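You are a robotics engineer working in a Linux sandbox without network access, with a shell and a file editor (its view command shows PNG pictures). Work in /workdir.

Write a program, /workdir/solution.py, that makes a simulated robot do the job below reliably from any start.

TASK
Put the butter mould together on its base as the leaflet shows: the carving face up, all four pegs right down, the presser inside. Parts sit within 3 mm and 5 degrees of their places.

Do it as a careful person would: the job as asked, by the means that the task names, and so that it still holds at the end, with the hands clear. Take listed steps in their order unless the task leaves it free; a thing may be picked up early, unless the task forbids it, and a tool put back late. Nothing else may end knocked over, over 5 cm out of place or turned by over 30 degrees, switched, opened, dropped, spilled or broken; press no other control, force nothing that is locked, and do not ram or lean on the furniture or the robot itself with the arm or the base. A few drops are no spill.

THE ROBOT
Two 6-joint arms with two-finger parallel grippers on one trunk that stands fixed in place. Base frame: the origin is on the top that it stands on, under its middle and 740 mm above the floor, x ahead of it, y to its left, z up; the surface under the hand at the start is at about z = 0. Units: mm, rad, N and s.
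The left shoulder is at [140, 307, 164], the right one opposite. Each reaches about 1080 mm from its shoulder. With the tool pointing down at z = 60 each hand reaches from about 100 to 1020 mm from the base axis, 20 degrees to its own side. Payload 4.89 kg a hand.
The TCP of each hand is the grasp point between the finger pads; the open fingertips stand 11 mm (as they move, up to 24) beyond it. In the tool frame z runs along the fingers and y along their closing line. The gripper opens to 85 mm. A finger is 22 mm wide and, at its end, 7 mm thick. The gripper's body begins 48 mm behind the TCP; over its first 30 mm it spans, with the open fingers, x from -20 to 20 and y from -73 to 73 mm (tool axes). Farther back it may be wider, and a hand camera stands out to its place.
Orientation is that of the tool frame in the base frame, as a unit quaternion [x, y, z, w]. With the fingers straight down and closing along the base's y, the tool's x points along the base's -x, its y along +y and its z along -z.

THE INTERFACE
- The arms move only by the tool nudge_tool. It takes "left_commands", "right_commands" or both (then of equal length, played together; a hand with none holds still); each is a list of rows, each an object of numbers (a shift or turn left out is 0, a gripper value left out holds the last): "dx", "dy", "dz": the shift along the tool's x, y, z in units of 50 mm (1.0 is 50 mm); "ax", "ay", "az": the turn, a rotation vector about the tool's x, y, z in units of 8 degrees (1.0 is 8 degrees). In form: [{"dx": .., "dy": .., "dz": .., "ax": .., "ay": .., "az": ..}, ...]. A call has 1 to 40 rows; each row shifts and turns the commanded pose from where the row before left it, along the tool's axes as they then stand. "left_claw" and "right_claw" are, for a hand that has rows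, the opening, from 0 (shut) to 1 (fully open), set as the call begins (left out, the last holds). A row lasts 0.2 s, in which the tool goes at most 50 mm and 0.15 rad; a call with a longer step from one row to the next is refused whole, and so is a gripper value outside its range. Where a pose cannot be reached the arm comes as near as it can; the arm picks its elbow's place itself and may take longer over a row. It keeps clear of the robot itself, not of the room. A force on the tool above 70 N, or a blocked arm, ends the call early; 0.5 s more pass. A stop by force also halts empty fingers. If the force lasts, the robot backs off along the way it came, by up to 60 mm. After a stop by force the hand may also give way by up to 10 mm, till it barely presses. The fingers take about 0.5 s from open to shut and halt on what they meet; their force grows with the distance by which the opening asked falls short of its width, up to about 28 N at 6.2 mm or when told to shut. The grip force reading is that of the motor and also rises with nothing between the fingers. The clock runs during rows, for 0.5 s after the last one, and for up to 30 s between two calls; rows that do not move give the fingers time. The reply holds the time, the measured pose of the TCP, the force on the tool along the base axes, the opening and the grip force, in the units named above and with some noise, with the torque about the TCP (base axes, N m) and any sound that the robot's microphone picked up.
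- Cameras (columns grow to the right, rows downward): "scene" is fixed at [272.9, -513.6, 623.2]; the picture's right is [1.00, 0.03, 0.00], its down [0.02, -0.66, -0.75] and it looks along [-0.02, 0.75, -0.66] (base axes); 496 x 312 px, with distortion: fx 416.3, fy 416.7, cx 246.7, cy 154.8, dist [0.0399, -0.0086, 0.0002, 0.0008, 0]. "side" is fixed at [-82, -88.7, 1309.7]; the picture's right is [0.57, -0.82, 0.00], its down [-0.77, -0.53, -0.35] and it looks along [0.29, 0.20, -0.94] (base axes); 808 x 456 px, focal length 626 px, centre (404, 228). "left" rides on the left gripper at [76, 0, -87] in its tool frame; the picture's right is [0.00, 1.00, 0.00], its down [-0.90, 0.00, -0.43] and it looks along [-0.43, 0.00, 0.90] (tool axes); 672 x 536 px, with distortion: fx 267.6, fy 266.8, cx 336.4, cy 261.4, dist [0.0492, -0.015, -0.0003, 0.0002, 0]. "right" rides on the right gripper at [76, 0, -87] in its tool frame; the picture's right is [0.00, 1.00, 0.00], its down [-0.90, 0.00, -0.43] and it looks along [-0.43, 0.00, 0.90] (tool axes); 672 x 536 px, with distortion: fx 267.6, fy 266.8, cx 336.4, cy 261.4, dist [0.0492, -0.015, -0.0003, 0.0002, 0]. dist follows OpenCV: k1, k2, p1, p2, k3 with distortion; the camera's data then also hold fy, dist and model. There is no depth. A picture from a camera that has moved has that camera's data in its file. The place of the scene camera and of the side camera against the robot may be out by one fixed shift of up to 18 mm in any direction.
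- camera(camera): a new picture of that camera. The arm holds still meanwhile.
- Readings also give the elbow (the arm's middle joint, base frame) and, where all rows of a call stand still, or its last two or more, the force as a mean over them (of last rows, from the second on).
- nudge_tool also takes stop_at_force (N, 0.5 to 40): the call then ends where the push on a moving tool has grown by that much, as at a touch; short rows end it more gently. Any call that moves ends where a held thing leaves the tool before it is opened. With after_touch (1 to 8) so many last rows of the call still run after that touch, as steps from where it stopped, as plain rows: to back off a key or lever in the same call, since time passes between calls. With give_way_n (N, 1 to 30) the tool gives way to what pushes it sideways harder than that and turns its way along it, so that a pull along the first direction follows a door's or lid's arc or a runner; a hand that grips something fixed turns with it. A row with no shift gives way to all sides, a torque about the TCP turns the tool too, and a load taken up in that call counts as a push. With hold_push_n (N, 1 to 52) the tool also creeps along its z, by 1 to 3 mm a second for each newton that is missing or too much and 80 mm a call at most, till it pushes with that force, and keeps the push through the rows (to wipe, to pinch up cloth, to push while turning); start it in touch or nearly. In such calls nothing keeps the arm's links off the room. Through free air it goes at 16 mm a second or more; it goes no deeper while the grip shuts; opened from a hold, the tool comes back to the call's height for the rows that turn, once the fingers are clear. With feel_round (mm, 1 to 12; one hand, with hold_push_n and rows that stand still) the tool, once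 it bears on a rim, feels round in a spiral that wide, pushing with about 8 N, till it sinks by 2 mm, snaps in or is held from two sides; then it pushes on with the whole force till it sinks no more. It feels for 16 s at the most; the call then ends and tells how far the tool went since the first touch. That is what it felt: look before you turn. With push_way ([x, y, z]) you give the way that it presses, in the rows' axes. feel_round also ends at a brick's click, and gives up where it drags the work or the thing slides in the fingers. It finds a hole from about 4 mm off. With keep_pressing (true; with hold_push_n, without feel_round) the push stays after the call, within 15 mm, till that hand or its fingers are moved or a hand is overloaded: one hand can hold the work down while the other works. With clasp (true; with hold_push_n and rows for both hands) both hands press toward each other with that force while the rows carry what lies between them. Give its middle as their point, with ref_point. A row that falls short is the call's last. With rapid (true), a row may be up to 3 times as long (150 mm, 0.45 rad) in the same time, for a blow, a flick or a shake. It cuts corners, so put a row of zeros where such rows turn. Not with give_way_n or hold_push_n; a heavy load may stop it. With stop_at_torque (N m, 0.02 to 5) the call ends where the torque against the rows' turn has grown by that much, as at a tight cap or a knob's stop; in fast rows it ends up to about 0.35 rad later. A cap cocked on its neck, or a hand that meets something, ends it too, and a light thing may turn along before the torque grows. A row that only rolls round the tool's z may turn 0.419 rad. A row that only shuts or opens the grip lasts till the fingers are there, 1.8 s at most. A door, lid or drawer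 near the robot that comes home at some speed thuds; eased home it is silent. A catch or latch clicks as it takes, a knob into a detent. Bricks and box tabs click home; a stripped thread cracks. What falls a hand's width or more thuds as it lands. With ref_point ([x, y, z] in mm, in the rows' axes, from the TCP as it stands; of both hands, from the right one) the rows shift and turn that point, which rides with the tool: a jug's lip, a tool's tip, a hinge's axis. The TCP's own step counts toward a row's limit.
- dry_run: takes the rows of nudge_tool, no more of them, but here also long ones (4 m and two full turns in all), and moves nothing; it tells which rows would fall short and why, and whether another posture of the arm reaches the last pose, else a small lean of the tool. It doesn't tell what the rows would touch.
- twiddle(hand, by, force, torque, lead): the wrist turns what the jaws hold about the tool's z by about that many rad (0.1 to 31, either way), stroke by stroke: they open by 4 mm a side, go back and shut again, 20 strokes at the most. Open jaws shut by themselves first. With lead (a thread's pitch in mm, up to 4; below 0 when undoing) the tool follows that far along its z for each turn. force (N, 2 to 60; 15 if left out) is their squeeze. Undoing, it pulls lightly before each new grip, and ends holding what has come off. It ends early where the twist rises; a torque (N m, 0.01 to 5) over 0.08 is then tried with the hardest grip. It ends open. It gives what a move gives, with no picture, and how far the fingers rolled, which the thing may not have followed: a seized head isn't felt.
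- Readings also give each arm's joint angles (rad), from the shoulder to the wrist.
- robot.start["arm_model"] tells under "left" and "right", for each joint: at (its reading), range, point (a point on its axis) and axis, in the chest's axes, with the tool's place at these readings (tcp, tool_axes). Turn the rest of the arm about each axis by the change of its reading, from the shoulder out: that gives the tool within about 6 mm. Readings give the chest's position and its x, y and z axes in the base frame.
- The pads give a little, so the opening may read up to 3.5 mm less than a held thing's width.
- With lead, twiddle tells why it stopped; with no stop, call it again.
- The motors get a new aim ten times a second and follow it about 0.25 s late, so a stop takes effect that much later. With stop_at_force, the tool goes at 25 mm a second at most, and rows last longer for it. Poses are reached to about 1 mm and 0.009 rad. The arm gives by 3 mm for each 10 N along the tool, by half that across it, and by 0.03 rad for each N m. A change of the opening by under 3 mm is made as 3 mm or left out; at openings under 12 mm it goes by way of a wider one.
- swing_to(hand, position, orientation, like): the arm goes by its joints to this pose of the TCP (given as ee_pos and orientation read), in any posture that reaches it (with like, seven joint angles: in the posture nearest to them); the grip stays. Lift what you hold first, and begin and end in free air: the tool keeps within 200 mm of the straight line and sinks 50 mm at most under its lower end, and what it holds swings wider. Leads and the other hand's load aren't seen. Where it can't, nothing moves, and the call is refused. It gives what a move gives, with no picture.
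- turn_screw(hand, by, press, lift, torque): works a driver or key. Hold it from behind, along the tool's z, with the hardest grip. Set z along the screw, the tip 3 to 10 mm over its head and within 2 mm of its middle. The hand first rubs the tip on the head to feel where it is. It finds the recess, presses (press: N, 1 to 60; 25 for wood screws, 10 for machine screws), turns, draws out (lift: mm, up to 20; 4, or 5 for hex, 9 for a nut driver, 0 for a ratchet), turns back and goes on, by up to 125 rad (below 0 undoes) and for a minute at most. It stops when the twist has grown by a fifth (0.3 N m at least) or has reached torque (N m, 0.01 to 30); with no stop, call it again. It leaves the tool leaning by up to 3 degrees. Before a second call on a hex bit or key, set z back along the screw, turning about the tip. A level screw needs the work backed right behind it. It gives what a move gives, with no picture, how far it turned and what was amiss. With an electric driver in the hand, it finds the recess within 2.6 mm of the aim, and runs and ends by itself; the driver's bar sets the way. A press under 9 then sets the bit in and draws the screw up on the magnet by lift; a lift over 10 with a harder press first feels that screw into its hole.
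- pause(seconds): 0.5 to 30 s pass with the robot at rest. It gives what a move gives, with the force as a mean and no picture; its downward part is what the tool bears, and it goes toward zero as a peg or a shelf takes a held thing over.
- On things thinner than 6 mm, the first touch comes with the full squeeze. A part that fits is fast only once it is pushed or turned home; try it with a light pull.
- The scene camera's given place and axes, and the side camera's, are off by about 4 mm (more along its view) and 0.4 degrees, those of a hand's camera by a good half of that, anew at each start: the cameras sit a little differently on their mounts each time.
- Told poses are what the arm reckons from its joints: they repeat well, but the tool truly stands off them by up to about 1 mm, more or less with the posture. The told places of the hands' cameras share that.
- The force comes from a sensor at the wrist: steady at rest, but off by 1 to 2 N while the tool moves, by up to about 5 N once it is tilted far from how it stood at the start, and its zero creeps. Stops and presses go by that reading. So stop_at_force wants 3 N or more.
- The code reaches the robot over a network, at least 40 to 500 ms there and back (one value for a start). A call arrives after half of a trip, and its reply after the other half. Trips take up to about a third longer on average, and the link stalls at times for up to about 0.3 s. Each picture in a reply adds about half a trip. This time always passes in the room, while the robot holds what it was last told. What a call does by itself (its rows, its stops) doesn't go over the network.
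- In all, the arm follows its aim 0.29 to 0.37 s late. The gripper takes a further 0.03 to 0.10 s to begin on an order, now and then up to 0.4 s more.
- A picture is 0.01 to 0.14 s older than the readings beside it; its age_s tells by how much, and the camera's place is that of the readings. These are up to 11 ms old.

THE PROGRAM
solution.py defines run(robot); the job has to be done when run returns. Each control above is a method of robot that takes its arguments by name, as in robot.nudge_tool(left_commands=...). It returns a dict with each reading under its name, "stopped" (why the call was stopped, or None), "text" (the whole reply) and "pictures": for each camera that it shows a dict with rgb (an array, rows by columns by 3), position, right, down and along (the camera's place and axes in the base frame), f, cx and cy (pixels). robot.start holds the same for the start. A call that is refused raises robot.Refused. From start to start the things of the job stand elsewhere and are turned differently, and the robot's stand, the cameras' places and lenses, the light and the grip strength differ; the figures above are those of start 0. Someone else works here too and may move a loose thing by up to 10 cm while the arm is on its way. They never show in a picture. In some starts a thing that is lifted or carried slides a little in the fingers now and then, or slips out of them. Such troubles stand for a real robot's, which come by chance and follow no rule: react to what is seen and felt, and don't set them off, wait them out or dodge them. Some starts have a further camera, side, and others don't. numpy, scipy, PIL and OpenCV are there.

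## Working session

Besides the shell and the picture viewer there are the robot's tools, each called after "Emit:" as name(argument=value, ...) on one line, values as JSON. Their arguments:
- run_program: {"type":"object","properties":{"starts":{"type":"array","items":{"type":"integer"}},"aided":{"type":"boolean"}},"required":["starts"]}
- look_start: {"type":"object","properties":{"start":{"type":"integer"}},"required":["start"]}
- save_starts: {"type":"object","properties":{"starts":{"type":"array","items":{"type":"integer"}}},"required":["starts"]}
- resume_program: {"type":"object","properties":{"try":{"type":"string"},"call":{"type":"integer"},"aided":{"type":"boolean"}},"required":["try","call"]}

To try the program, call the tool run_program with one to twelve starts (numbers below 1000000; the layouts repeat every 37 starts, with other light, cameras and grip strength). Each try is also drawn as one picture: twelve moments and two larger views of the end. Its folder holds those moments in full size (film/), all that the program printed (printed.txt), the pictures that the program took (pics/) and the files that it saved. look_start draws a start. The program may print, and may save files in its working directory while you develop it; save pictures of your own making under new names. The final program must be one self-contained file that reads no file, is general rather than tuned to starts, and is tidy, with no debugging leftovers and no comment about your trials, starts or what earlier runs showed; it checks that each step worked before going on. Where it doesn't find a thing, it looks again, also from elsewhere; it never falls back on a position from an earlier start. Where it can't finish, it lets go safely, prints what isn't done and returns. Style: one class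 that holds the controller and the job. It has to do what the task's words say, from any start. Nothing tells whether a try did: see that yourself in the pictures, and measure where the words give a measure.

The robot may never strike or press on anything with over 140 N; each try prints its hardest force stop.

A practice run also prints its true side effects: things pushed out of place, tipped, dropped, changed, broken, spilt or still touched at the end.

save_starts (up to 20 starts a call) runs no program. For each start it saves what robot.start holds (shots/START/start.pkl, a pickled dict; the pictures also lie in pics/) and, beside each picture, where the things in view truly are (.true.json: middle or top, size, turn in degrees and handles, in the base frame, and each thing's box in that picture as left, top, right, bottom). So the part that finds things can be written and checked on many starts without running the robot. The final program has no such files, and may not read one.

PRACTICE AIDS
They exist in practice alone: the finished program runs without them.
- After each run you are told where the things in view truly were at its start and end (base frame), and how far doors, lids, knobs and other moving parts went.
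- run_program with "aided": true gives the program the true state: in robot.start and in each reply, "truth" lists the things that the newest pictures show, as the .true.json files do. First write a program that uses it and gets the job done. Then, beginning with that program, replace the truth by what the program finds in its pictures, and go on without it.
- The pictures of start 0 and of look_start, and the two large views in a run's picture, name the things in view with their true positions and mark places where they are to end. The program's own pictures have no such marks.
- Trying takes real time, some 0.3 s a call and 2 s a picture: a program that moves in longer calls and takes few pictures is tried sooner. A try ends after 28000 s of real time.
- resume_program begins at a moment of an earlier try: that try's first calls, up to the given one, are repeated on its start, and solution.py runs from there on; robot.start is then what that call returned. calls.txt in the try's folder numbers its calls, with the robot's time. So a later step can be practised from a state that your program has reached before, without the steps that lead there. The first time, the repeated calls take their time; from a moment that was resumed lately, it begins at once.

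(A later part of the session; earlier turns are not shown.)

View /workdir/a.jpg

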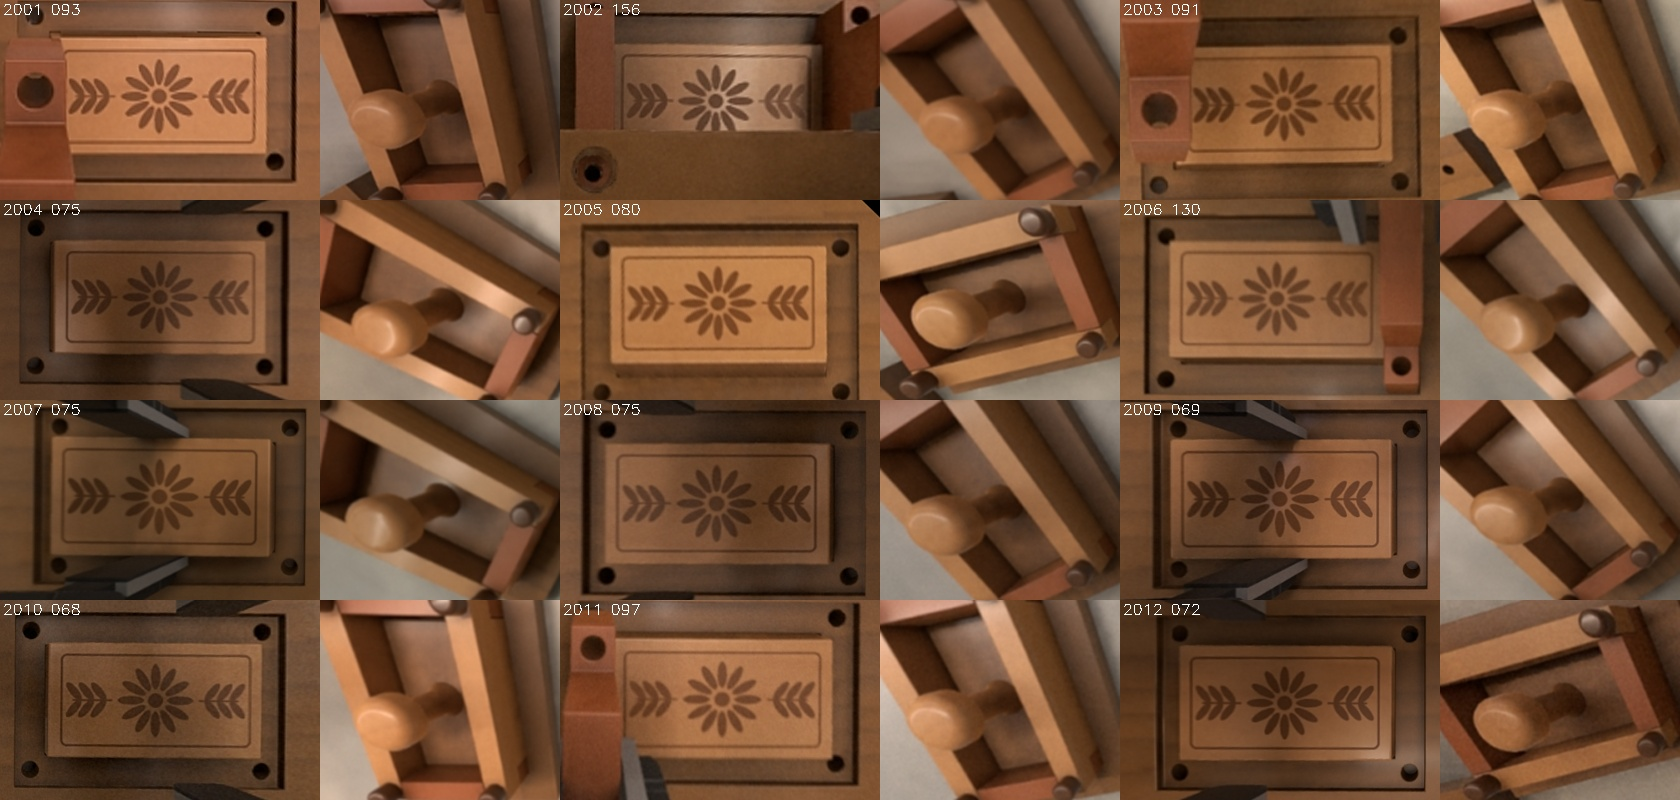

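Emit:
run_program(starts=[2013,2014,2015,2016,2017,2018,2019,2020,2021,2022,2023,2024])

```text
start 2013: the program ran to its end; ended at 688 s after 304 calls; force stops 0; side effects: none; picture: runs/054_start2013/film.png
truly, at the start (base frame, mm): mould base middle [188.0, -32.0, 13.0], turned -176.0 degrees; carved plate middle [169.0, 254.0, 7.0], turned 117.0 degrees; end board middle [405.0, -381.0, 28.0], turned -26.0 degrees; side board middle [293.0, 94.0, 28.0], turned -20.0 degrees; end board middle [445.0, -87.0, 28.0], turned 134.0 degrees; side board middle [336.0, 188.0, 28.0], turned -170.0 degrees; corner peg middle [281.0, -182.0, 49.0], turned -79.0 degrees; corner peg middle [291.0, -232.0, 49.0], turned -79.0 degrees; corner peg middle [300.0, -281.0, 49.0], turned -79.0 degrees; corner peg middle [309.0, -330.0, 49.0], turned -79.0 degrees; butter presser middle [230.0, -436.0, 42.0], turned 136.0 degrees; buttermilk basin middle [650.0, -510.0, 43.0], turned -90.0 degrees; leaflet middle [612.0, -90.0, 133.0], turned -86.0 degrees; chicory canister middle [690.0, -830.0, 67.0], turned -82.0 degrees; peg block middle [295.0, -256.0, 18.0], turned -79.0 degrees; cocoa canister middle [690.0, -955.0, 57.0], turned -96.0 degrees
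truly, at the end (base frame, mm): mould base middle [187.0, -33.0, 13.0], turned -175.0 degrees; carved plate middle [188.0, -33.0, 25.0], turned -175.0 degrees; end board middle [124.0, -38.0, 50.0], turned 94.0 degrees; side board middle [184.0, 5.0, 50.0], turned 5.0 degrees; end board middle [250.0, -28.0, 50.0], turned 95.0 degrees; side board middle [190.0, -71.0, 50.0], turned -175.0 degrees; corner peg middle [128.0, -76.0, 53.0], turned -85.0 degrees; corner peg middle [253.0, -66.0, 53.0], turned 95.0 degrees; corner peg middle [247.0, 10.0, 53.0], turned -85.0 degrees; corner peg middle [122.0, 0.0, 53.0], turned -85.0 degrees; butter presser middle [188.0, -33.0, 74.0], turned 5.0 degrees
The mould is put together.

start 2014: the program ran to its end; ended at 906 s after 363 calls; force stops 0; side effects: none; picture: runs/054_start2014/film.png
truly, at the start (base frame, mm): mould base middle [154.0, 152.0, 13.0], turned 71.0 degrees; carved plate middle [377.0, 489.0, 7.0], turned -59.0 degrees; end board middle [175.0, -40.0, 28.0], turned -134.0 degrees; side board middle [430.0, 364.0, 28.0], turned 161.0 degrees; end board middle [392.0, -128.0, 28.0], turned -40.0 degrees; side board middle [381.0, 246.0, 28.0], turned -102.0 degrees; corner peg middle [347.0, 121.0, 49.0], turned -103.0 degrees; corner peg middle [336.0, 72.0, 49.0], turned -103.0 degrees; corner peg middle [324.0, 24.0, 49.0], turned -103.0 degrees; corner peg middle [313.0, -25.0, 49.0], turned -103.0 degrees; butter presser middle [166.0, -180.0, 42.0], turned 146.0 degrees; leaflet middle [663.0, 126.0, 133.0], turned -91.0 degrees; buttermilk basin middle [650.0, -310.0, 43.0], turned -90.0 degrees; peg block middle [330.0, 48.0, 18.0], turned -103.0 degrees
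truly, at the end (base frame, mm): mould base middle [154.0, 153.0, 13.0], turned 72.0 degrees; carved plate middle [154.0, 152.0, 25.0], turned -108.0 degrees; end board middle [134.0, 93.0, 50.0], turned 162.0 degrees; side board middle [117.0, 164.0, 50.0], turned 72.0 degrees; end board middle [173.0, 213.0, 50.0], turned -18.0 degrees; side board middle [190.0, 141.0, 50.0], turned 72.0 degrees; corner peg middle [209.0, 201.0, 53.0], turned 175.0 degrees; corner peg middle [98.0, 104.0, 53.0], turned 173.0 degrees; corner peg middle [170.0, 81.0, 53.0], turned 162.0 degrees; corner peg middle [137.0, 224.0, 53.0], turned -108.0 degrees; butter presser middle [154.0, 153.0, 74.0], turned -109.0 degrees
the plate isn't where it was
the side board slipped out of the left hand
The mould is put together.

start 2015: the program ran to its end; ended at 803 s after 355 calls; force stops 0; side effects: none; picture: runs/054_start2015/film.png
truly, at the start (base frame, mm): mould base middle [328.0, 155.0, 13.0], turned 173.0 degrees; carved plate middle [171.0, 302.0, 7.0], turned -26.0 degrees; end board middle [110.0, -42.0, 28.0], turned -10.0 degrees; side board middle [99.0, 208.0, 28.0], turned 4.0 degrees; end board middle [184.0, 113.0, 28.0], turned 91.0 degrees; side board middle [338.0, 364.0, 28.0], turned 170.0 degrees; corner peg middle [405.0, 11.0, 49.0], turned -108.0 degrees; corner peg middle [389.0, -37.0, 49.0], turned -108.0 degrees; corner peg middle [374.0, -84.0, 49.0], turned -108.0 degrees; corner peg middle [358.0, -132.0, 49.0], turned -108.0 degrees; butter presser middle [234.0, -165.0, 42.0], turned -84.0 degrees; leaflet middle [587.0, 101.0, 133.0], turned -87.0 degrees; buttermilk basin middle [600.0, -310.0, 43.0], turned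 -90.0 degrees; peg block middle [381.0, -61.0, 18.0], turned -108.0 degrees
truly, at the end (base frame, mm): mould base middle [327.0, 154.0, 13.0], turned 173.0 degrees; carved plate middle [326.0, 154.0, 25.0], turned -7.0 degrees; end board middle [390.0, 146.0, 50.0], turned 83.0 degrees; side board middle [322.0, 116.0, 50.0], turned -7.0 degrees; end board middle [264.0, 162.0, 50.0], turned 83.0 degrees; side board middle [332.0, 192.0, 50.0], turned -7.0 degrees; corner peg middle [385.0, 108.0, 53.0], turned -8.0 degrees; corner peg middle [394.0, 184.0, 53.0], turned -97.0 degrees; corner peg middle [259.0, 124.0, 53.0], turned 173.0 degrees; corner peg middle [269.0, 199.0, 53.0], turned -66.0 degrees; butter presser middle [328.0, 154.0, 74.0], turned 173.0 degrees
the peg isn't seen to sit right
the presser slipped out of the left hand
the peg can't be reached
The mould is put together.

start 2016: the program ran to its end; ended at 653 s after 303 calls; force stops 0; side effects: none; picture: runs/054_start2016/film.png
truly, at the start (base frame, mm): mould base middle [305.0, 45.0, 13.0], turned -180.0 degrees; carved plate middle [184.0, 259.0, 7.0], turned 58.0 degrees; end board middle [472.0, 3.0, 28.0], turned 91.0 degrees; side board middle [58.0, 210.0, 28.0], turned -106.0 degrees; end board middle [368.0, -175.0, 28.0], turned 101.0 degrees; side board middle [444.0, 350.0, 28.0], turned -33.0 degrees; corner peg middle [455.0, -88.0, 49.0], turned -79.0 degrees; corner peg middle [465.0, -137.0, 49.0], turned -79.0 degrees; corner peg middle [474.0, -186.0, 49.0], turned -79.0 degrees; corner peg middle [484.0, -235.0, 49.0], turned -79.0 degrees; butter presser middle [407.0, -341.0, 42.0], turned -50.0 degrees; leaflet middle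 [635.0, 108.0, 133.0], turned -90.0 degrees; buttermilk basin middle [650.0, -410.0, 43.0], turned -90.0 degrees; peg block middle [469.0, -161.0, 18.0], turned -79.0 degrees; chicory canister middle [690.0, -730.0, 67.0], turned -82.0 degrees
truly, at the end (base frame, mm): mould base middle [306.0, 46.0, 13.0], turned -180.0 degrees; carved plate middle [306.0, 46.0, 25.0], turned 0.0 degrees; end board middle [369.0, 47.0, 50.0], turned 90.0 degrees; side board middle [306.0, 84.0, 50.0], turned -180.0 degrees; end board middle [243.0, 46.0, 50.0], turned 90.0 degrees; side board middle [306.0, 8.0, 50.0], turned 180.0 degrees; corner peg middle [243.0, 8.0, 53.0], turned -90.0 degrees; corner peg middle [243.0, 84.0, 53.0], turned -90.0 degrees; corner peg middle [369.0, 8.0, 53.0], turned -1.0 degrees; corner peg middle [369.0, 84.0, 53.0], turned 90.0 degrees; butter presser middle [307.0, 46.0, 74.0], turned 0.0 degrees
The mould is put together.

start 2017: the program ran to its end; ended at 709 s after 321 calls; force stops 0; side effects: none; picture: runs/054_start2017/film.png
truly, at the start (base frame, mm): mould base middle [306.0, -46.0, 13.0], turned -178.0 degrees; carved plate middle [168.0, 277.0, 7.0], turned -55.0 degrees; end board middle [110.0, -42.0, 28.0], turned 74.0 degrees; side board middle [320.0, 156.0, 28.0], turned -174.0 degrees; end board middle [389.0, -258.0, 28.0], turned 79.0 degrees; side board middle [508.0, 242.0, 28.0], turned 88.0 degrees; corner peg middle [330.0, -193.0, 49.0], turned -89.0 degrees; corner peg middle [331.0, -243.0, 49.0], turned -89.0 degrees; corner peg middle [331.0, -293.0, 49.0], turned -89.0 degrees; corner peg middle [332.0, -343.0, 49.0], turned -89.0 degrees; butter presser middle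 [336.0, -455.0, 42.0], turned 131.0 degrees; leaflet middle [642.0, -89.0, 133.0], turned -84.0 degrees; buttermilk basin middle [650.0, -510.0, 43.0], turned -90.0 degrees; peg block middle [331.0, -268.0, 18.0], turned -89.0 degrees; chicory canister middle [690.0, -830.0, 67.0], turned -82.0 degrees
truly, at the end (base frame, mm): mould base middle [306.0, -45.0, 13.0], turned -178.0 degrees; carved plate middle [305.0, -44.0, 25.0], turned 2.0 degrees; end board middle [242.0, -47.0, 50.0], turned 92.0 degrees; side board middle [304.0, -7.0, 50.0], turned -178.0 degrees; end board middle [369.0, -43.0, 50.0], turned 92.0 degrees; side board middle [307.0, -83.0, 50.0], turned 2.0 degrees; corner peg middle [243.0, -85.0, 53.0], turned -88.0 degrees; corner peg middle [241.0, -9.0, 53.0], turned -119.0 degrees; corner peg middle [367.0, -5.0, 53.0], turned -118.0 degrees; corner peg middle [370.0, -80.0, 53.0], turned -178.0 degrees; butter presser middle [305.0, -45.0, 74.0], turned -178.0 degrees
the presser isn't where it was
The mould is put together.

start 2018: the program ran to its end; ended at 724 s after 337 calls; force stops 0; side effects: none; picture: runs/054_start2018/film.png
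truly, at the start (base frame, mm): mould base middle [293.0, 198.0, 13.0], turned 90.0 degrees; carved plate middle [201.0, 445.0, 7.0], turned -18.0 degrees; end board middle [258.0, -111.0, 28.0], turned 101.0 degrees; side board middle [440.0, 291.0, 28.0], turned -87.0 degrees; end board middle [136.0, 212.0, 28.0], turned -22.0 degrees; side board middle [428.0, 471.0, 28.0], turned 10.0 degrees; corner peg middle [446.0, 67.0, 49.0], turned -77.0 degrees; corner peg middle [457.0, 19.0, 49.0], turned -77.0 degrees; corner peg middle [469.0, -30.0, 49.0], turned -77.0 degrees; corner peg middle [481.0, -79.0, 49.0], turned -77.0 degrees; butter presser middle [125.0, -205.0, 42.0], turned 6.0 degrees; peg block middle [463.0, -6.0, 18.0], turned -77.0 degrees; leaflet middle [644.0, 155.0, 133.0], turned -86.0 degrees; buttermilk basin middle [650.0, -310.0, 43.0], turned -90.0 degrees; butter paddle middle [530.0, 624.0, 7.0], turned 93.0 degrees
truly, at the end (base frame, mm): mould base middle [294.0, 197.0, 13.0], turned 90.0 degrees; carved plate middle [294.0, 197.0, 25.0], turned 90.0 degrees; end board middle [293.0, 261.0, 50.0], turned 0.0 degrees; side board middle [331.0, 197.0, 50.0], turned -90.0 degrees; end board middle [294.0, 134.0, 50.0], turned -1.0 degrees; side board middle [255.0, 198.0, 50.0], turned -90.0 degrees; corner peg middle [331.0, 134.0, 53.0], turned 179.0 degrees; corner peg middle [255.0, 135.0, 53.0], turned -59.0 degrees; corner peg middle [332.0, 260.0, 53.0], turned 180.0 degrees; corner peg middle [256.0, 261.0, 53.0], turned -30.0 degrees; butter presser middle [294.0, 198.0, 74.0], turned 90.0 degrees
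the plate slipped out of the right hand
The mould is put together.

start 2019: the program ran to its end; ended at 617 s after 303 calls; force stops 0; side effects: none; picture: runs/054_start2019/film.png
truly, at the start (base frame, mm): mould base middle [337.0, -16.0, 13.0], turned 11.0 degrees; carved plate middle [535.0, 181.0, 7.0], turned 75.0 degrees; end board middle [246.0, -217.0, 28.0], turned -67.0 degrees; side board middle [322.0, 270.0, 28.0], turned 33.0 degrees; end board middle [171.0, -10.0, 28.0], turned 84.0 degrees; side board middle [117.0, 211.0, 28.0], turned 79.0 degrees; corner peg middle [353.0, -185.0, 49.0], turned -97.0 degrees; corner peg middle [347.0, -235.0, 49.0], turned -97.0 degrees; corner peg middle [341.0, -284.0, 49.0], turned -97.0 degrees; corner peg middle [335.0, -334.0, 49.0], turned -97.0 degrees; butter presser middle [224.0, -437.0, 42.0], turned 121.0 degrees; leaflet middle [612.0, -140.0, 133.0], turned -85.0 degrees; peg block middle [344.0, -259.0, 18.0], turned -97.0 degrees; buttermilk basin middle [650.0, -510.0, 43.0], turned -90.0 degrees
truly, at the end (base frame, mm): mould base middle [337.0, -14.0, 13.0], turned 10.0 degrees; carved plate middle [336.0, -14.0, 25.0], turned 11.0 degrees; end board middle [399.0, -2.0, 50.0], turned -79.0 degrees; side board middle [330.0, 23.0, 50.0], turned 11.0 degrees; end board middle [275.0, -26.0, 50.0], turned 100.0 degrees; side board middle [343.0, -52.0, 50.0], turned 11.0 degrees; corner peg middle [281.0, -64.0, 53.0], turned -79.0 degrees; corner peg middle [267.0, 11.0, 53.0], turned -78.0 degrees; corner peg middle [392.0, 35.0, 53.0], turned -78.0 degrees; corner peg middle [405.0, -40.0, 53.0], turned 11.0 degrees; butter presser middle [336.0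, -14.0, 74.0], turned -169.0 degrees
The mould is put together.

start 2020: the program ran to its end; ended at 676 s after 304 calls; force stops 0; side effects: none; picture: runs/054_start2020/film.png
truly, at the start (base frame, mm): mould base middle [299.0, 71.0, 13.0], turned -87.0 degrees; carved plate middle [112.0, 17.0, 7.0], turned -108.0 degrees; end board middle [341.0, -121.0, 28.0], turned -101.0 degrees; side board middle [135.0, 251.0, 28.0], turned -97.0 degrees; end board middle [459.0, 48.0, 28.0], turned 22.0 degrees; side board middle [428.0, 236.0, 28.0], turned 69.0 degrees; corner peg middle [452.0, -39.0, 49.0], turned -101.0 degrees; corner peg middle [443.0, -88.0, 49.0], turned -101.0 degrees; corner peg middle [433.0, -137.0, 49.0], turned -101.0 degrees; corner peg middle [423.0, -186.0, 49.0], turned -101.0 degrees; butter presser middle [206.0, -365.0, 42.0], turned 5.0 degrees; leaflet middle [659.0, 65.0, 133.0], turned -88.0 degrees; buttermilk basin middle [650.0, -410.0, 43.0], turned -90.0 degrees; peg block middle [438.0, -113.0, 18.0], turned -101.0 degrees
truly, at the end (base frame, mm): mould base middle [298.0, 71.0, 13.0], turned -87.0 degrees; carved plate middle [298.0, 71.0, 25.0], turned -86.0 degrees; end board middle [294.0, 134.0, 50.0], turned -176.0 degrees; side board middle [260.0, 69.0, 50.0], turned -86.0 degrees; end board middle [302.0, 8.0, 50.0], turned 4.0 degrees; side board middle [336.0, 74.0, 50.0], turned 94.0 degrees; corner peg middle [264.0, 6.0, 53.0], turned -27.0 degrees; corner peg middle [340.0, 11.0, 53.0], turned -177.0 degrees; corner peg middle [332.0, 137.0, 53.0], turned -177.0 degrees; corner peg middle [256.0, 131.0, 53.0], turned 4.0 degrees; butter presser middle [298.0,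 72.0, 74.0], turned 94.0 degrees
The mould is put together.

start 2021: the program ran to its end; ended at 615 s after 304 calls; force stops 0; side effects: none; picture: runs/054_start2021/film.png
truly, at the start (base frame, mm): mould base middle [342.0, 94.0, 13.0], turned 168.0 degrees; carved plate middle [142.0, 29.0, 7.0], turned 163.0 degrees; end board middle [300.0, -34.0, 28.0], turned 9.0 degrees; side board middle [144.0, 293.0, 28.0], turned 43.0 degrees; end board middle [483.0, -195.0, 28.0], turned 105.0 degrees; side board middle [273.0, 435.0, 28.0], turned -7.0 degrees; corner peg middle [407.0, -52.0, 49.0], turned -96.0 degrees; corner peg middle [401.0, -102.0, 49.0], turned -96.0 degrees; corner peg middle [396.0, -151.0, 49.0], turned -96.0 degrees; corner peg middle [391.0, -201.0, 49.0], turned -96.0 degrees; butter presser middle [213.0, -332.0, 42.0], turned 176.0 degrees; leaflet middle [641.0, 164.0, 133.0], turned -86.0 degrees; buttermilk basin middle [650.0, -410.0, 43.0], turned -90.0 degrees; peg block middle [399.0, -126.0, 18.0], turned -96.0 degrees
truly, at the end (base frame, mm): mould base middle [342.0, 95.0, 13.0], turned 168.0 degrees; carved plate middle [342.0, 94.0, 25.0], turned 168.0 degrees; end board middle [403.0, 81.0, 50.0], turned 78.0 degrees; side board middle [333.0, 57.0, 50.0], turned 168.0 degrees; end board middle [280.0, 107.0, 50.0], turned 78.0 degrees; side board middle [350.0, 132.0, 50.0], turned -12.0 degrees; corner peg middle [395.0, 44.0, 53.0], turned -101.0 degrees; corner peg middle [411.0, 118.0, 53.0], turned -102.0 degrees; corner peg middle [288.0, 145.0, 53.0], turned -132.0 degrees; corner peg middle [272.0, 70.0, 53.0], turned -72.0 degrees; butter presser middle [343.0, 95.0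, 74.0], turned 168.0 degrees
The mould is put together.

start 2022: the program ran to its end; ended at 782 s after 347 calls; force stops 0; side effects: none; picture: runs/054_start2022/film.png
truly, at the start (base frame, mm): mould base middle [237.0, 190.0, 13.0], turned 109.0 degrees; carved plate middle [300.0, 437.0, 7.0], turned -11.0 degrees; end board middle [317.0, -185.0, 28.0], turned -40.0 degrees; side board middle [418.0, 84.0, 28.0], turned -41.0 degrees; end board middle [151.0, -48.0, 28.0], turned -116.0 degrees; side board middle [511.0, 356.0, 28.0], turned -148.0 degrees; corner peg middle [436.0, -21.0, 49.0], turned -93.0 degrees; corner peg middle [433.0, -70.0, 49.0], turned -93.0 degrees; corner peg middle [431.0, -120.0, 49.0], turned -93.0 degrees; corner peg middle [428.0, -170.0, 49.0], turned -93.0 degrees; butter presser middle [215.0, -192.0, 42.0], turned 73.0 degrees; buttermilk basin middle [650.0, -360.0, 43.0], turned -90.0 degrees; leaflet middle [602.0, 41.0, 133.0], turned -92.0 degrees; chicory canister middle [690.0, -680.0, 67.0], turned -82.0 degrees; peg block middle [432.0, -95.0, 18.0], turned -93.0 degrees
truly, at the end (base frame, mm): mould base middle [236.0, 189.0, 13.0], turned 109.0 degrees; carved plate middle [237.0, 189.0, 25.0], turned -71.0 degrees; end board middle [216.0, 249.0, 50.0], turned 20.0 degrees; side board middle [201.0, 177.0, 50.0], turned -71.0 degrees; end board middle [258.0, 130.0, 50.0], turned -161.0 degrees; side board middle [272.0, 203.0, 50.0], turned 109.0 degrees; corner peg middle [222.0, 118.0, 53.0], turned -130.0 degrees; corner peg middle [293.0, 143.0, 53.0], turned -57.0 degrees; corner peg middle [252.0, 262.0, 53.0], turned -70.0 degrees; corner peg middle [180.0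, 236.0, 53.0], turned -86.0 degrees; butter presser middle [237.0, 189.0, 74.0], turned 109.0 degrees
the plate slipped out of the left hand
the plate isn't where it was
The mould is put together.

start 2023: the program ran to its end; ended at 604 s after 302 calls; force stops 0; side effects: none; picture: runs/054_start2023/film.png
truly, at the start (base frame, mm): mould base middle [395.0, 202.0, 13.0], turned 141.0 degrees; carved plate middle [267.0, 422.0, 7.0], turned 6.0 degrees; end board middle [165.0, 124.0, 28.0], turned 137.0 degrees; side board middle [218.0, 510.0, 28.0], turned 159.0 degrees; end board middle [264.0, -196.0, 28.0], turned 111.0 degrees; side board middle [458.0, 489.0, 28.0], turned -109.0 degrees; corner peg middle [359.0, 20.0, 49.0], turned -67.0 degrees; corner peg middle [379.0, -26.0, 49.0], turned -67.0 degrees; corner peg middle [398.0, -72.0, 49.0], turned -67.0 degrees; corner peg middle [418.0, -118.0, 49.0], turned -67.0 degrees; butter presser middle [179.0, -119.0, 42.0], turned -89.0 degrees; leaflet middle [641.0, 170.0, 133.0], turned -88.0 degrees; buttermilk basin middle [650.0, -310.0, 43.0], turned -90.0 degrees; peg block middle [388.0, -49.0, 18.0], turned -67.0 degrees
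truly, at the end (base frame, mm): mould base middle [396.0, 202.0, 13.0], turned 141.0 degrees; carved plate middle [396.0, 203.0, 25.0], turned -39.0 degrees; end board middle [346.0, 242.0, 50.0], turned 51.0 degrees; side board middle [371.0, 173.0, 50.0], turned -39.0 degrees; end board middle [445.0, 163.0, 50.0], turned 51.0 degrees; side board middle [419.0, 232.0, 50.0], turned 141.0 degrees; corner peg middle [421.0, 134.0, 53.0], turned -39.0 degrees; corner peg middle [468.0, 193.0, 53.0], turned 143.0 degrees; corner peg middle [370.0, 271.0, 53.0], turned 21.0 degrees; corner peg middle [322.0, 213.0, 53.0], turned 143.0 degrees; butter presser middle [395.0, 203.0, 74.0], turned -39.0 degrees
The mould is put together.

start 2024: the program ran to its end; ended at 711 s after 300 calls; force stops 0; side effects: none; picture: runs/054_start2024/film.png
truly, at the start (base frame, mm): mould base middle [190.0, 230.0, 13.0], turned 28.0 degrees; carved plate middle [401.0, 163.0, 7.0], turned 71.0 degrees; end board middle [333.0, 35.0, 28.0], turned 55.0 degrees; side board middle [506.0, 466.0, 28.0], turned -133.0 degrees; end board middle [206.0, 3.0, 28.0], turned -83.0 degrees; side board middle [427.0, 277.0, 28.0], turned 162.0 degrees; corner peg middle [414.0, 44.0, 49.0], turned -83.0 degrees; corner peg middle [419.0, -6.0, 49.0], turned -83.0 degrees; corner peg middle [425.0, -56.0, 49.0], turned -83.0 degrees; corner peg middle [431.0, -105.0, 49.0], turned -83.0 degrees; butter presser middle [204.0, -212.0, 42.0], turned 37.0 degrees; buttermilk basin middle [650.0, -310.0, 43.0], turned -90.0 degrees; leaflet middle [640.0, 104.0, 133.0], turned -91.0 degrees; peg block middle [422.0, -31.0, 18.0], turned -83.0 degrees
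truly, at the end (base frame, mm): mould base middle [190.0, 231.0, 13.0], turned 28.0 degrees; carved plate middle [190.0, 231.0, 25.0], turned 28.0 degrees; end board middle [246.0, 260.0, 50.0], turned 119.0 degrees; side board middle [172.0, 264.0, 50.0], turned 28.0 degrees; end board middle [134.0, 201.0, 50.0], turned -62.0 degrees; side board middle [208.0, 197.0, 50.0], turned 28.0 degrees; corner peg middle [152.0, 167.0, 53.0], turned -74.0 degrees; corner peg middle [264.0, 227.0, 53.0], turned 27.0 degrees; corner peg middle [116.0, 235.0, 53.0], turned -152.0 degrees; corner peg middle [228.0, 294.0, 53.0], turned -152.0 degrees; butter presser middle [189.0, 230.0, 74.0], turned 28.0 degrees
The mould is put together.
```

Emit:
run_program(starts=[2025,2026,2027,2028,2029,2030,2031,2032,2033,2034,2035,2036])

```text
start 2025: the program ran to its end; ended at 678 s after 331 calls; force stops 0; side effects: none; picture: runs/055_start2025/film.png
truly, at the start (base frame, mm): mould base middle [228.0, 108.0, 13.0], turned -68.0 degrees; carved plate middle [168.0, 303.0, 7.0], turned -141.0 degrees; end board middle [417.0, 157.0, 28.0], turned 115.0 degrees; side board middle [318.0, 291.0, 28.0], turned 35.0 degrees; end board middle [167.0, -72.0, 28.0], turned -158.0 degrees; side board middle [279.0, 518.0, 28.0], turned -25.0 degrees; corner peg middle [435.0, 25.0, 49.0], turned -96.0 degrees; corner peg middle [430.0, -24.0, 49.0], turned -96.0 degrees; corner peg middle [424.0, -74.0, 49.0], turned -96.0 degrees; corner peg middle [419.0, -124.0, 49.0], turned -96.0 degrees; butter presser middle [182.0, -197.0, 42.0], turned 0.0 degrees; buttermilk basin middle [650.0, -310.0, 43.0], turned -90.0 degrees; leaflet middle [630.0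, 130.0, 133.0], turned -87.0 degrees; peg block middle [427.0, -49.0, 18.0], turned -96.0 degrees
truly, at the end (base frame, mm): mould base middle [227.0, 108.0, 13.0], turned -68.0 degrees; carved plate middle [228.0, 108.0, 25.0], turned -68.0 degrees; end board middle [204.0, 167.0, 50.0], turned 22.0 degrees; side board middle [262.0, 122.0, 50.0], turned -68.0 degrees; end board middle [251.0, 49.0, 50.0], turned -157.0 degrees; side board middle [192.0, 93.0, 50.0], turned -68.0 degrees; corner peg middle [216.0, 35.0, 53.0], turned -67.0 degrees; corner peg middle [168.0, 152.0, 53.0], turned -67.0 degrees; corner peg middle [239.0, 181.0, 53.0], turned -145.0 degrees; corner peg middle [286.0, 64.0, 53.0], turned -68.0 degrees; butter presser middle [228.0, 107.0, 74.0], turned 112.0 degrees
the side board slipped out of the left hand
The mould is put together.

start 2026: the program ran to its end; ended at 747 s after 337 calls; force stops 0; side effects: none; picture: runs/055_start2026/film.png
truly, at the start (base frame, mm): mould base middle [205.0, 53.0, 13.0], turned -162.0 degrees; carved plate middle [187.0, 277.0, 7.0], turned 158.0 degrees; end board middle [447.0, -200.0, 28.0], turned 26.0 degrees; side board middle [407.0, 249.0, 28.0], turned -100.0 degrees; end board middle [280.0, -137.0, 28.0], turned 118.0 degrees; side board middle [483.0, 202.0, 28.0], turned -69.0 degrees; corner peg middle [373.0, 84.0, 49.0], turned -73.0 degrees; corner peg middle [387.0, 37.0, 49.0], turned -73.0 degrees; corner peg middle [402.0, -11.0, 49.0], turned -73.0 degrees; corner peg middle [417.0, -59.0, 49.0], turned -73.0 degrees; butter presser middle [320.0, -328.0, 42.0], turned -52.0 degrees; buttermilk basin middle [650.0, -360.0, 43.0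], turned -90.0 degrees; leaflet middle [650.0, 66.0, 133.0], turned -86.0 degrees; peg block middle [395.0, 13.0, 18.0], turned -73.0 degrees; chicory canister middle [690.0, -680.0, 67.0], turned -82.0 degrees
truly, at the end (base frame, mm): mould base middle [204.0, 53.0, 13.0], turned -162.0 degrees; carved plate middle [204.0, 53.0, 25.0], turned -162.0 degrees; end board middle [264.0, 73.0, 50.0], turned 108.0 degrees; side board middle [192.0, 90.0, 50.0], turned -162.0 degrees; end board middle [144.0, 33.0, 50.0], turned 108.0 degrees; side board middle [216.0, 17.0, 50.0], turned -162.0 degrees; corner peg middle [156.0, -2.0, 53.0], turned -72.0 degrees; corner peg middle [132.0, 70.0, 53.0], turned -71.0 degrees; corner peg middle [252.0, 109.0, 53.0], turned 108.0 degrees; corner peg middle [276.0, 37.0, 53.0], turned -72.0 degrees; butter presser middle [205.0, 53.0, 74.0], turned 18.0 degrees
the presser slipped out of the left hand
The mould is put together.

start 2027: the program ran to its end; ended at 680 s after 304 calls; force stops 0; side effects: none; picture: runs/055_start2027/film.png
truly, at the start (base frame, mm): mould base middle [228.0, 259.0, 13.0], turned -89.0 degrees; carved plate middle [212.0, 470.0, 7.0], turned 114.0 degrees; end board middle [262.0, -104.0, 28.0], turned 160.0 degrees; side board middle [362.0, 359.0, 28.0], turned 60.0 degrees; end board middle [290.0, 51.0, 28.0], turned 135.0 degrees; side board middle [454.0, 366.0, 28.0], turned -99.0 degrees; corner peg middle [435.0, 19.0, 49.0], turned -84.0 degrees; corner peg middle [440.0, -31.0, 49.0], turned -84.0 degrees; corner peg middle [445.0, -81.0, 49.0], turned -84.0 degrees; corner peg middle [451.0, -130.0, 49.0], turned -84.0 degrees; butter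 presser middle [201.0, -225.0, 42.0], turned -172.0 degrees; buttermilk basin middle [650.0, -310.0, 43.0], turned -90.0 degrees; peg block middle [443.0, -56.0, 18.0], turned -84.0 degrees; leaflet middle [609.0, 66.0, 133.0], turned -91.0 degrees
truly, at the end (base frame, mm): mould base middle [226.0, 259.0, 13.0], turned -89.0 degrees; carved plate middle [226.0, 259.0, 25.0], turned 91.0 degrees; end board middle [225.0, 323.0, 50.0], turned -179.0 degrees; side board middle [264.0, 261.0, 50.0], turned 91.0 degrees; end board middle [228.0, 197.0, 50.0], turned -179.0 degrees; side board middle [188.0, 260.0, 50.0], turned -89.0 degrees; corner peg middle [265.0, 197.0, 53.0], turned 2.0 degrees; corner peg middle [190.0, 196.0, 53.0], turned 3.0 degrees; corner peg middle [187.0, 323.0, 53.0], turned -28.0 degrees; corner peg middle [263.0, 324.0, 53.0], turned 91.0 degrees; butter presser middle [226.0, 260.0, 74.0], turned -89.0 degrees
The mould is put together.

start 2028: the program ran to its end; ended at 709 s after 308 calls; force stops 0; side effects: none; picture: runs/055_start2028/film.png
truly, at the start (base frame, mm): mould base middle [275.0, 129.0, 13.0], turned 11.0 degrees; carved plate middle [39.0, 209.0, 7.0], turned -6.0 degrees; end board middle [159.0, -12.0, 28.0], turned -159.0 degrees; side board middle [338.0, 343.0, 28.0], turned 58.0 degrees; end board middle [66.0, -93.0, 28.0], turned 106.0 degrees; side board middle [447.0, 356.0, 28.0], turned 92.0 degrees; corner peg middle [286.0, -32.0, 49.0], turned -63.0 degrees; corner peg middle [308.0, -77.0, 49.0], turned -63.0 degrees; corner peg middle [331.0, -122.0, 49.0], turned -63.0 degrees; corner peg middle [353.0, -166.0, 49.0], turned -63.0 degrees; butter presser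 middle [221.0, -272.0, 42.0], turned 153.0 degrees; leaflet middle [568.0, -19.0, 133.0], turned -86.0 degrees; buttermilk basin middle [600.0, -360.0, 43.0], turned -90.0 degrees; peg block middle [319.0, -99.0, 18.0], turned -63.0 degrees; chicory canister middle [640.0, -680.0, 67.0], turned -82.0 degrees
truly, at the end (base frame, mm): mould base middle [275.0, 129.0, 13.0], turned 11.0 degrees; carved plate middle [275.0, 130.0, 25.0], turned 11.0 degrees; end board middle [213.0, 118.0, 50.0], turned -78.0 degrees; side board middle [267.0, 167.0, 50.0], turned 11.0 degrees; end board middle [337.0, 142.0, 50.0], turned 101.0 degrees; side board middle [283.0, 93.0, 50.0], turned 11.0 degrees; corner peg middle [220.0, 81.0, 53.0], turned -78.0 degrees; corner peg middle [205.0, 155.0, 53.0], turned -110.0 degrees; corner peg middle [344.0, 105.0, 53.0], turned -19.0 degrees; corner peg middle [329.0, 179.0, 53.0], turned 25.0 degrees; butter presser middle [276.0, 129.0, 74.0], turned -169.0 degrees
The mould is put together.

start 2029: the program ran to its end; ended at 807 s after 383 calls; force stops 0; side effects: none; picture: runs/055_start2029/film.png
truly, at the start (base frame, mm): mould base middle [301.0, -127.0, 13.0], turned 93.0 degrees; carved plate middle [110.0, -89.0, 7.0], turned 127.0 degrees; end board middle [55.0, -226.0, 28.0], turned -153.0 degrees; side board middle [236.0, 142.0, 28.0], turned -17.0 degrees; end board middle [164.0, -226.0, 28.0], turned -64.0 degrees; side board middle [598.0, 9.0, 28.0], turned -13.0 degrees; corner peg middle [453.0, -250.0, 49.0], turned -97.0 degrees; corner peg middle [447.0, -300.0, 49.0], turned -97.0 degrees; corner peg middle [441.0, -349.0, 49.0], turned -97.0 degrees; corner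 peg middle [435.0, -399.0, 49.0], turned -97.0 degrees; butter presser middle [343.0, -480.0, 42.0], turned -90.0 degrees; leaflet middle [630.0, -247.0, 133.0], turned -89.0 degrees; buttermilk basin middle [650.0, -610.0, 43.0], turned -90.0 degrees; peg block middle [444.0, -324.0, 18.0], turned -97.0 degrees; butter paddle middle [530.0, 324.0, 7.0], turned 93.0 degrees
truly, at the end (base frame, mm): mould base middle [300.0, -126.0, 13.0], turned 92.0 degrees; carved plate middle [300.0, -125.0, 25.0], turned 92.0 degrees; end board middle [297.0, -63.0, 50.0], turned -178.0 degrees; side board middle [261.0, -127.0, 50.0], turned 92.0 degrees; end board middle [302.0, -189.0, 50.0], turned 2.0 degrees; side board middle [338.0, -124.0, 50.0], turned 92.0 degrees; corner peg middle [264.0, -190.0, 53.0], turned -87.0 degrees; corner peg middle [259.0, -64.0, 53.0], turned -88.0 degrees; corner peg middle [335.0, -61.0, 53.0], turned -178.0 degrees; corner peg middle [340.0, -187.0, 53.0], turned -58.0 degrees; butter presser middle [300.0, -126.0, 74.0], turned -88.0 degrees
the side board slipped out of the left hand
the side board slipped out of the left hand
The mould is put together.

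start 2030: the program ran to its end; ended at 807 s after 367 calls; force stops 0; side effects: none; picture: runs/055_start2030/film.png
truly, at the start (base frame, mm): mould base middle [317.0, 81.0, 13.0], turned 85.0 degrees; carved plate middle [145.0, 254.0, 7.0], turned 104.0 degrees; end board middle [161.0, -11.0, 28.0], turned -50.0 degrees; side board middle [281.0, 282.0, 28.0], turned -52.0 degrees; end board middle [357.0, -362.0, 28.0], turned 26.0 degrees; side board middle [449.0, 166.0, 28.0], turned -68.0 degrees; corner peg middle [400.0, -96.0, 49.0], turned -78.0 degrees; corner peg middle [411.0, -145.0, 49.0], turned -78.0 degrees; corner peg middle [422.0, -194.0, 49.0], turned -78.0 degrees; corner peg middle [433.0, -243.0, 49.0], turned -78.0 degrees; butter presser middle [210.0, -181.0, 42.0], turned 2.0 degrees; buttermilk basin middle [650.0, -410.0, 43.0], turned -90.0 degrees; leaflet middle [618.0, 20.0, 133.0], turned -93.0 degrees; peg block middle [416.0, -169.0, 18.0], turned -78.0 degrees; chicory canister middle [690.0, -730.0, 67.0], turned -82.0 degrees
truly, at the end (base frame, mm): mould base middle [317.0, 81.0, 13.0], turned 85.0 degrees; carved plate middle [317.0, 81.0, 25.0], turned 85.0 degrees; end board middle [312.0, 18.0, 50.0], turned -5.0 degrees; side board middle [279.0, 84.0, 50.0], turned -95.0 degrees; end board middle [323.0, 144.0, 50.0], turned -5.0 degrees; side board middle [355.0, 78.0, 50.0], turned -95.0 degrees; corner peg middle [350.0, 15.0, 53.0], turned 142.0 degrees; corner peg middle [361.0, 141.0, 53.0], turned -159.0 degrees; corner peg middle [285.0, 147.0, 53.0], turned -25.0 degrees; corner peg middle [274.0, 21.0, 53.0], turned 24.0 degrees; butter presser middle [316.0, 81.0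, 74.0], turned 85.0 degrees
the plate slipped out of the right hand
the peg slipped out of the left hand
The mould is put together.

start 2031: the program ran to its end; ended at 670 s after 302 calls; force stops 0; side effects: none; picture: runs/055_start2031/film.png
truly, at the start (base frame, mm): mould base middle [383.0, 198.0, 13.0], turned 147.0 degrees; carved plate middle [195.0, 416.0, 7.0], turned -169.0 degrees; end board middle [238.0, -28.0, 28.0], turned 167.0 degrees; side board middle [461.0, 443.0, 28.0], turned -77.0 degrees; end board middle [496.0, -92.0, 28.0], turned 80.0 degrees; side board middle [172.0, 108.0, 28.0], turned 60.0 degrees; corner peg middle [411.0, 18.0, 49.0], turned -98.0 degrees; corner peg middle [404.0, -31.0, 49.0], turned -98.0 degrees; corner peg middle [398.0, -81.0, 49.0], turned -98.0 degrees; corner peg middle [391.0, -130.0, 49.0], turned -98.0 degrees; butter presser middle [112.0, -105.0, 42.0], turned -38.0 degrees; buttermilk basin middle [650.0, -310.0, 43.0], turned -90.0 degrees; leaflet middle [656.0, 188.0, 133.0], turned -92.0 degrees; peg block middle [401.0, -56.0, 18.0], turned -98.0 degrees
truly, at the end (base frame, mm): mould base middle [384.0, 197.0, 13.0], turned 146.0 degrees; carved plate middle [384.0, 197.0, 25.0], turned 146.0 degrees; end board middle [436.0, 161.0, 50.0], turned -125.0 degrees; side board middle [405.0, 228.0, 50.0], turned -34.0 degrees; end board middle [331.0, 233.0, 50.0], turned 55.0 degrees; side board middle [362.0, 166.0, 50.0], turned 146.0 degrees; corner peg middle [414.0, 131.0, 53.0], turned -35.0 degrees; corner peg middle [457.0, 193.0, 53.0], turned 146.0 degrees; corner peg middle [310.0, 201.0, 53.0], turned -34.0 degrees; corner peg middle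 [353.0, 264.0, 53.0], turned -124.0 degrees; butter presser middle [384.0, 197.0, 74.0], turned 146.0 degrees
The mould is put together.

start 2032: the program ran to its end; ended at 652 s after 300 calls; force stops 0; side effects: none; picture: runs/055_start2032/film.png
truly, at the start (base frame, mm): mould base middle [315.0, 180.0, 13.0], turned -90.0 degrees; carved plate middle [303.0, 361.0, 7.0], turned 16.0 degrees; end board middle [175.0, 57.0, 28.0], turned 49.0 degrees; side board middle [110.0, 264.0, 28.0], turned 170.0 degrees; end board middle [454.0, 176.0, 28.0], turned -171.0 degrees; side board middle [307.0, 524.0, 28.0], turned 75.0 degrees; corner peg middle [399.0, 22.0, 49.0], turned -129.0 degrees; corner peg middle [367.0, -17.0, 49.0], turned -129.0 degrees; corner peg middle [336.0, -56.0, 49.0], turned -129.0 degrees; corner peg middle [305.0, -95.0, 49.0], turned -129.0 degrees; butter presser middle [327.0, -283.0, 42.0], turned 21.0 degrees; buttermilk basin middle [650.0, -310.0, 43.0], turned -90.0 degrees; leaflet middle [642.0, 190.0, 133.0], turned -96.0 degrees; peg block middle [352.0, -36.0, 18.0], turned -129.0 degrees
truly, at the end (base frame, mm): mould base middle [316.0, 179.0, 13.0], turned -90.0 degrees; carved plate middle [316.0, 179.0, 25.0], turned -90.0 degrees; end board middle [315.0, 242.0, 50.0], turned 0.0 degrees; side board middle [278.0, 178.0, 50.0], turned -89.0 degrees; end board middle [316.0, 116.0, 50.0], turned -180.0 degrees; side board middle [354.0, 179.0, 50.0], turned 91.0 degrees; corner peg middle [279.0, 115.0, 53.0], turned -150.0 degrees; corner peg middle [354.0, 116.0, 53.0], turned 0.0 degrees; corner peg middle [277.0, 241.0, 53.0], turned -90.0 degrees; corner peg middle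 [353.0, 242.0, 53.0], turned -90.0 degrees; butter presser middle [317.0, 179.0, 74.0], turned 90.0 degrees
The mould is put together.

start 2033: the program ran to its end; ended at 642 s after 304 calls; force stops 0; side effects: none; picture: runs/055_start2033/film.png
truly, at the start (base frame, mm): mould base middle [282.0, 107.0, 13.0], turned -126.0 degrees; carved plate middle [153.0, 313.0, 7.0], turned -176.0 degrees; end board middle [119.0, -70.0, 28.0], turned 74.0 degrees; side board middle [295.0, 318.0, 28.0], turned 99.0 degrees; end board middle [419.0, -116.0, 28.0], turned -83.0 degrees; side board middle [536.0, 277.0, 28.0], turned 11.0 degrees; corner peg middle [339.0, -65.0, 49.0], turned -91.0 degrees; corner peg middle [338.0, -115.0, 49.0], turned -91.0 degrees; corner peg middle [336.0, -165.0, 49.0], turned -91.0 degrees; corner peg middle [335.0, -215.0, 49.0], turned -91.0 degrees; butter presser middle [216.0, -345.0, 42.0], turned -56.0 degrees; leaflet middle [636.0, -7.0, 133.0], turned -94.0 degrees; buttermilk basin middle [650.0, -410.0, 43.0], turned -90.0 degrees; peg block middle [337.0, -140.0, 18.0], turned -91.0 degrees
truly, at the end (base frame, mm): mould base middle [281.0, 106.0, 13.0], turned -126.0 degrees; carved plate middle [280.0, 105.0, 25.0], turned 54.0 degrees; end board middle [244.0, 54.0, 50.0], turned 144.0 degrees; side board middle [250.0, 128.0, 50.0], turned 54.0 degrees; end board middle [318.0, 157.0, 50.0], turned -36.0 degrees; side board middle [312.0, 84.0, 50.0], turned 54.0 degrees; corner peg middle [275.0, 32.0, 53.0], turned 144.0 degrees; corner peg middle [213.0, 77.0, 53.0], turned -67.0 degrees; corner peg middle [287.0, 180.0, 53.0], turned -125.0 degrees; corner peg middle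 [349.0, 135.0, 53.0], turned -66.0 degrees; butter presser middle [281.0, 106.0, 74.0], turned 54.0 degrees
The mould is put together.

start 2034: the program ran to its end; ended at 646 s after 306 calls; force stops 0; side effects: none; picture: runs/055_start2034/film.png
truly, at the start (base frame, mm): mould base middle [281.0, 195.0, 13.0], turned 2.0 degrees; carved plate middle [211.0, 482.0, 7.0], turned -154.0 degrees; end board middle [139.0, -87.0, 28.0], turned 171.0 degrees; side board middle [503.0, 365.0, 28.0], turned 77.0 degrees; end board middle [312.0, 87.0, 28.0], turned 1.0 degrees; side board middle [385.0, 380.0, 28.0], turned -8.0 degrees; corner peg middle [473.0, 9.0, 49.0], turned -109.0 degrees; corner peg middle [456.0, -38.0, 49.0], turned -109.0 degrees; corner peg middle [440.0, -85.0, 49.0], turned -109.0 degrees; corner peg middle [424.0, -133.0, 49.0], turned -109.0 degrees; butter presser middle [274.0, -218.0, 42.0], turned 154.0 degrees; leaflet middle [657.0, 197.0, 133.0], turned -92.0 degrees; buttermilk basin middle [650.0, -310.0, 43.0], turned -90.0 degrees; peg block middle [448.0, -62.0, 18.0], turned -109.0 degrees; chicory canister middle [690.0, -630.0, 67.0], turned -82.0 degrees
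truly, at the end (base frame, mm): mould base middle [281.0, 196.0, 13.0], turned 2.0 degrees; carved plate middle [282.0, 196.0, 25.0], turned -178.0 degrees; end board middle [218.0, 193.0, 50.0], turned -88.0 degrees; side board middle [283.0, 158.0, 50.0], turned 2.0 degrees; end board middle [344.0, 198.0, 50.0], turned 92.0 degrees; side board middle [280.0, 234.0, 50.0], turned -178.0 degrees; corner peg middle [346.0, 160.0, 53.0], turned 168.0 degrees; corner peg middle [217.0, 232.0, 53.0], turned -89.0 degrees; corner peg middle [343.0, 236.0, 53.0], turned -88.0 degrees; corner peg middle [220.0, 156.0, 53.0], turned -117.0 degrees; butter presser middle [282.0, 196.0, 74.0], turned -178.0 degrees
The mould is put together.

start 2035: the program ran to its end; ended at 729 s after 305 calls; force stops 0; side effects: none; picture: runs/055_start2035/film.png
truly, at the start (base frame, mm): mould base middle [276.0, 218.0, 13.0], turned 13.0 degrees; carved plate middle [19.0, 102.0, 7.0], turned 5.0 degrees; end board middle [140.0, 54.0, 28.0], turned 22.0 degrees; side board middle [276.0, 403.0, 28.0], turned -58.0 degrees; end board middle [115.0, 245.0, 28.0], turned -55.0 degrees; side board middle [414.0, 447.0, 28.0], turned 93.0 degrees; corner peg middle [334.0, 76.0, 49.0], turned -67.0 degrees; corner peg middle [353.0, 30.0, 49.0], turned -67.0 degrees; corner peg middle [373.0, -16.0, 49.0], turned -67.0 degrees; corner peg middle [392.0, -62.0, 49.0], turned -67.0 degrees; butter presser middle [164.0, -69.0, 42.0], turned 32.0 degrees; leaflet middle [549.0, 130.0, 133.0], turned -90.0 degrees; peg block middle [363.0, 7.0, 18.0], turned -67.0 degrees; butter paddle middle [430.0, 624.0, 7.0], turned 93.0 degrees; butter paddle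 middle [430.0, 738.0, 7.0], turned 86.0 degrees; buttermilk basin middle [550.0, -310.0, 43.0], turned -90.0 degrees
truly, at the end (base frame, mm): mould base middle [276.0, 219.0, 13.0], turned 13.0 degrees; carved plate middle [276.0, 219.0, 25.0], turned 13.0 degrees; end board middle [338.0, 234.0, 50.0], turned 103.0 degrees; side board middle [268.0, 256.0, 50.0], turned 14.0 degrees; end board middle [215.0, 205.0, 50.0], turned -76.0 degrees; side board middle [286.0, 182.0, 50.0], turned 13.0 degrees; corner peg middle [225.0, 167.0, 53.0], turned -77.0 degrees; corner peg middle [329.0, 270.0, 53.0], turned -75.0 degrees; corner peg middle [347.0, 197.0, 53.0], turned -47.0 degrees; corner peg middle [207.0, 242.0, 53.0], turned -16.0 degrees; butter presser middle [277.0, 219.0, 74.0], turned 13.0 degrees
The mould is put together.

start 2036: the program ran to its end; ended at 729 s after 305 calls; force stops 0; side effects: none; picture: runs/055_start2036/film.png
truly, at the start (base frame, mm): mould base middle [348.0, 104.0, 13.0], turned 87.0 degrees; carved plate middle [115.0, 219.0, 7.0], turned -165.0 degrees; end board middle [120.0, 28.0, 28.0], turned 129.0 degrees; side board middle [251.0, 386.0, 28.0], turned -149.0 degrees; end board middle [13.0, -127.0, 28.0], turned 176.0 degrees; side board middle [409.0, 311.0, 28.0], turned 6.0 degrees; corner peg middle [344.0, -76.0, 49.0], turned -77.0 degrees; corner peg middle [355.0, -125.0, 49.0], turned -77.0 degrees; corner peg middle [367.0, -173.0, 49.0], turned -77.0 degrees; corner peg middle [378.0, -222.0, 49.0], turned -77.0 degrees; butter presser middle [324.0, -356.0, 42.0], turned 79.0 degrees; leaflet middle [611.0, 50.0, 133.0], turned -90.0 degrees; buttermilk basin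 middle [600.0, -410.0, 43.0], turned -90.0 degrees; chicory canister middle [640.0, -730.0, 67.0], turned -82.0 degrees; peg block middle [361.0, -149.0, 18.0], turned -77.0 degrees
truly, at the end (base frame, mm): mould base middle [348.0, 104.0, 13.0], turned 87.0 degrees; carved plate middle [348.0, 104.0, 25.0], turned 87.0 degrees; end board middle [345.0, 41.0, 50.0], turned -3.0 degrees; side board middle [386.0, 102.0, 50.0], turned -92.0 degrees; end board middle [351.0, 168.0, 50.0], turned 177.0 degrees; side board middle [310.0, 106.0, 50.0], turned -93.0 degrees; corner peg middle [383.0, 39.0, 53.0], turned -3.0 degrees; corner peg middle [313.0, 169.0, 53.0], turned -93.0 degrees; corner peg middle [307.0, 43.0, 53.0], turned -35.0 degrees; corner peg middle [389.0, 166.0, 53.0], turned -92.0 degrees; butter presser middle [348.0, 104.0, 74.0], turned 88.0 degrees
The mould is put together.
```

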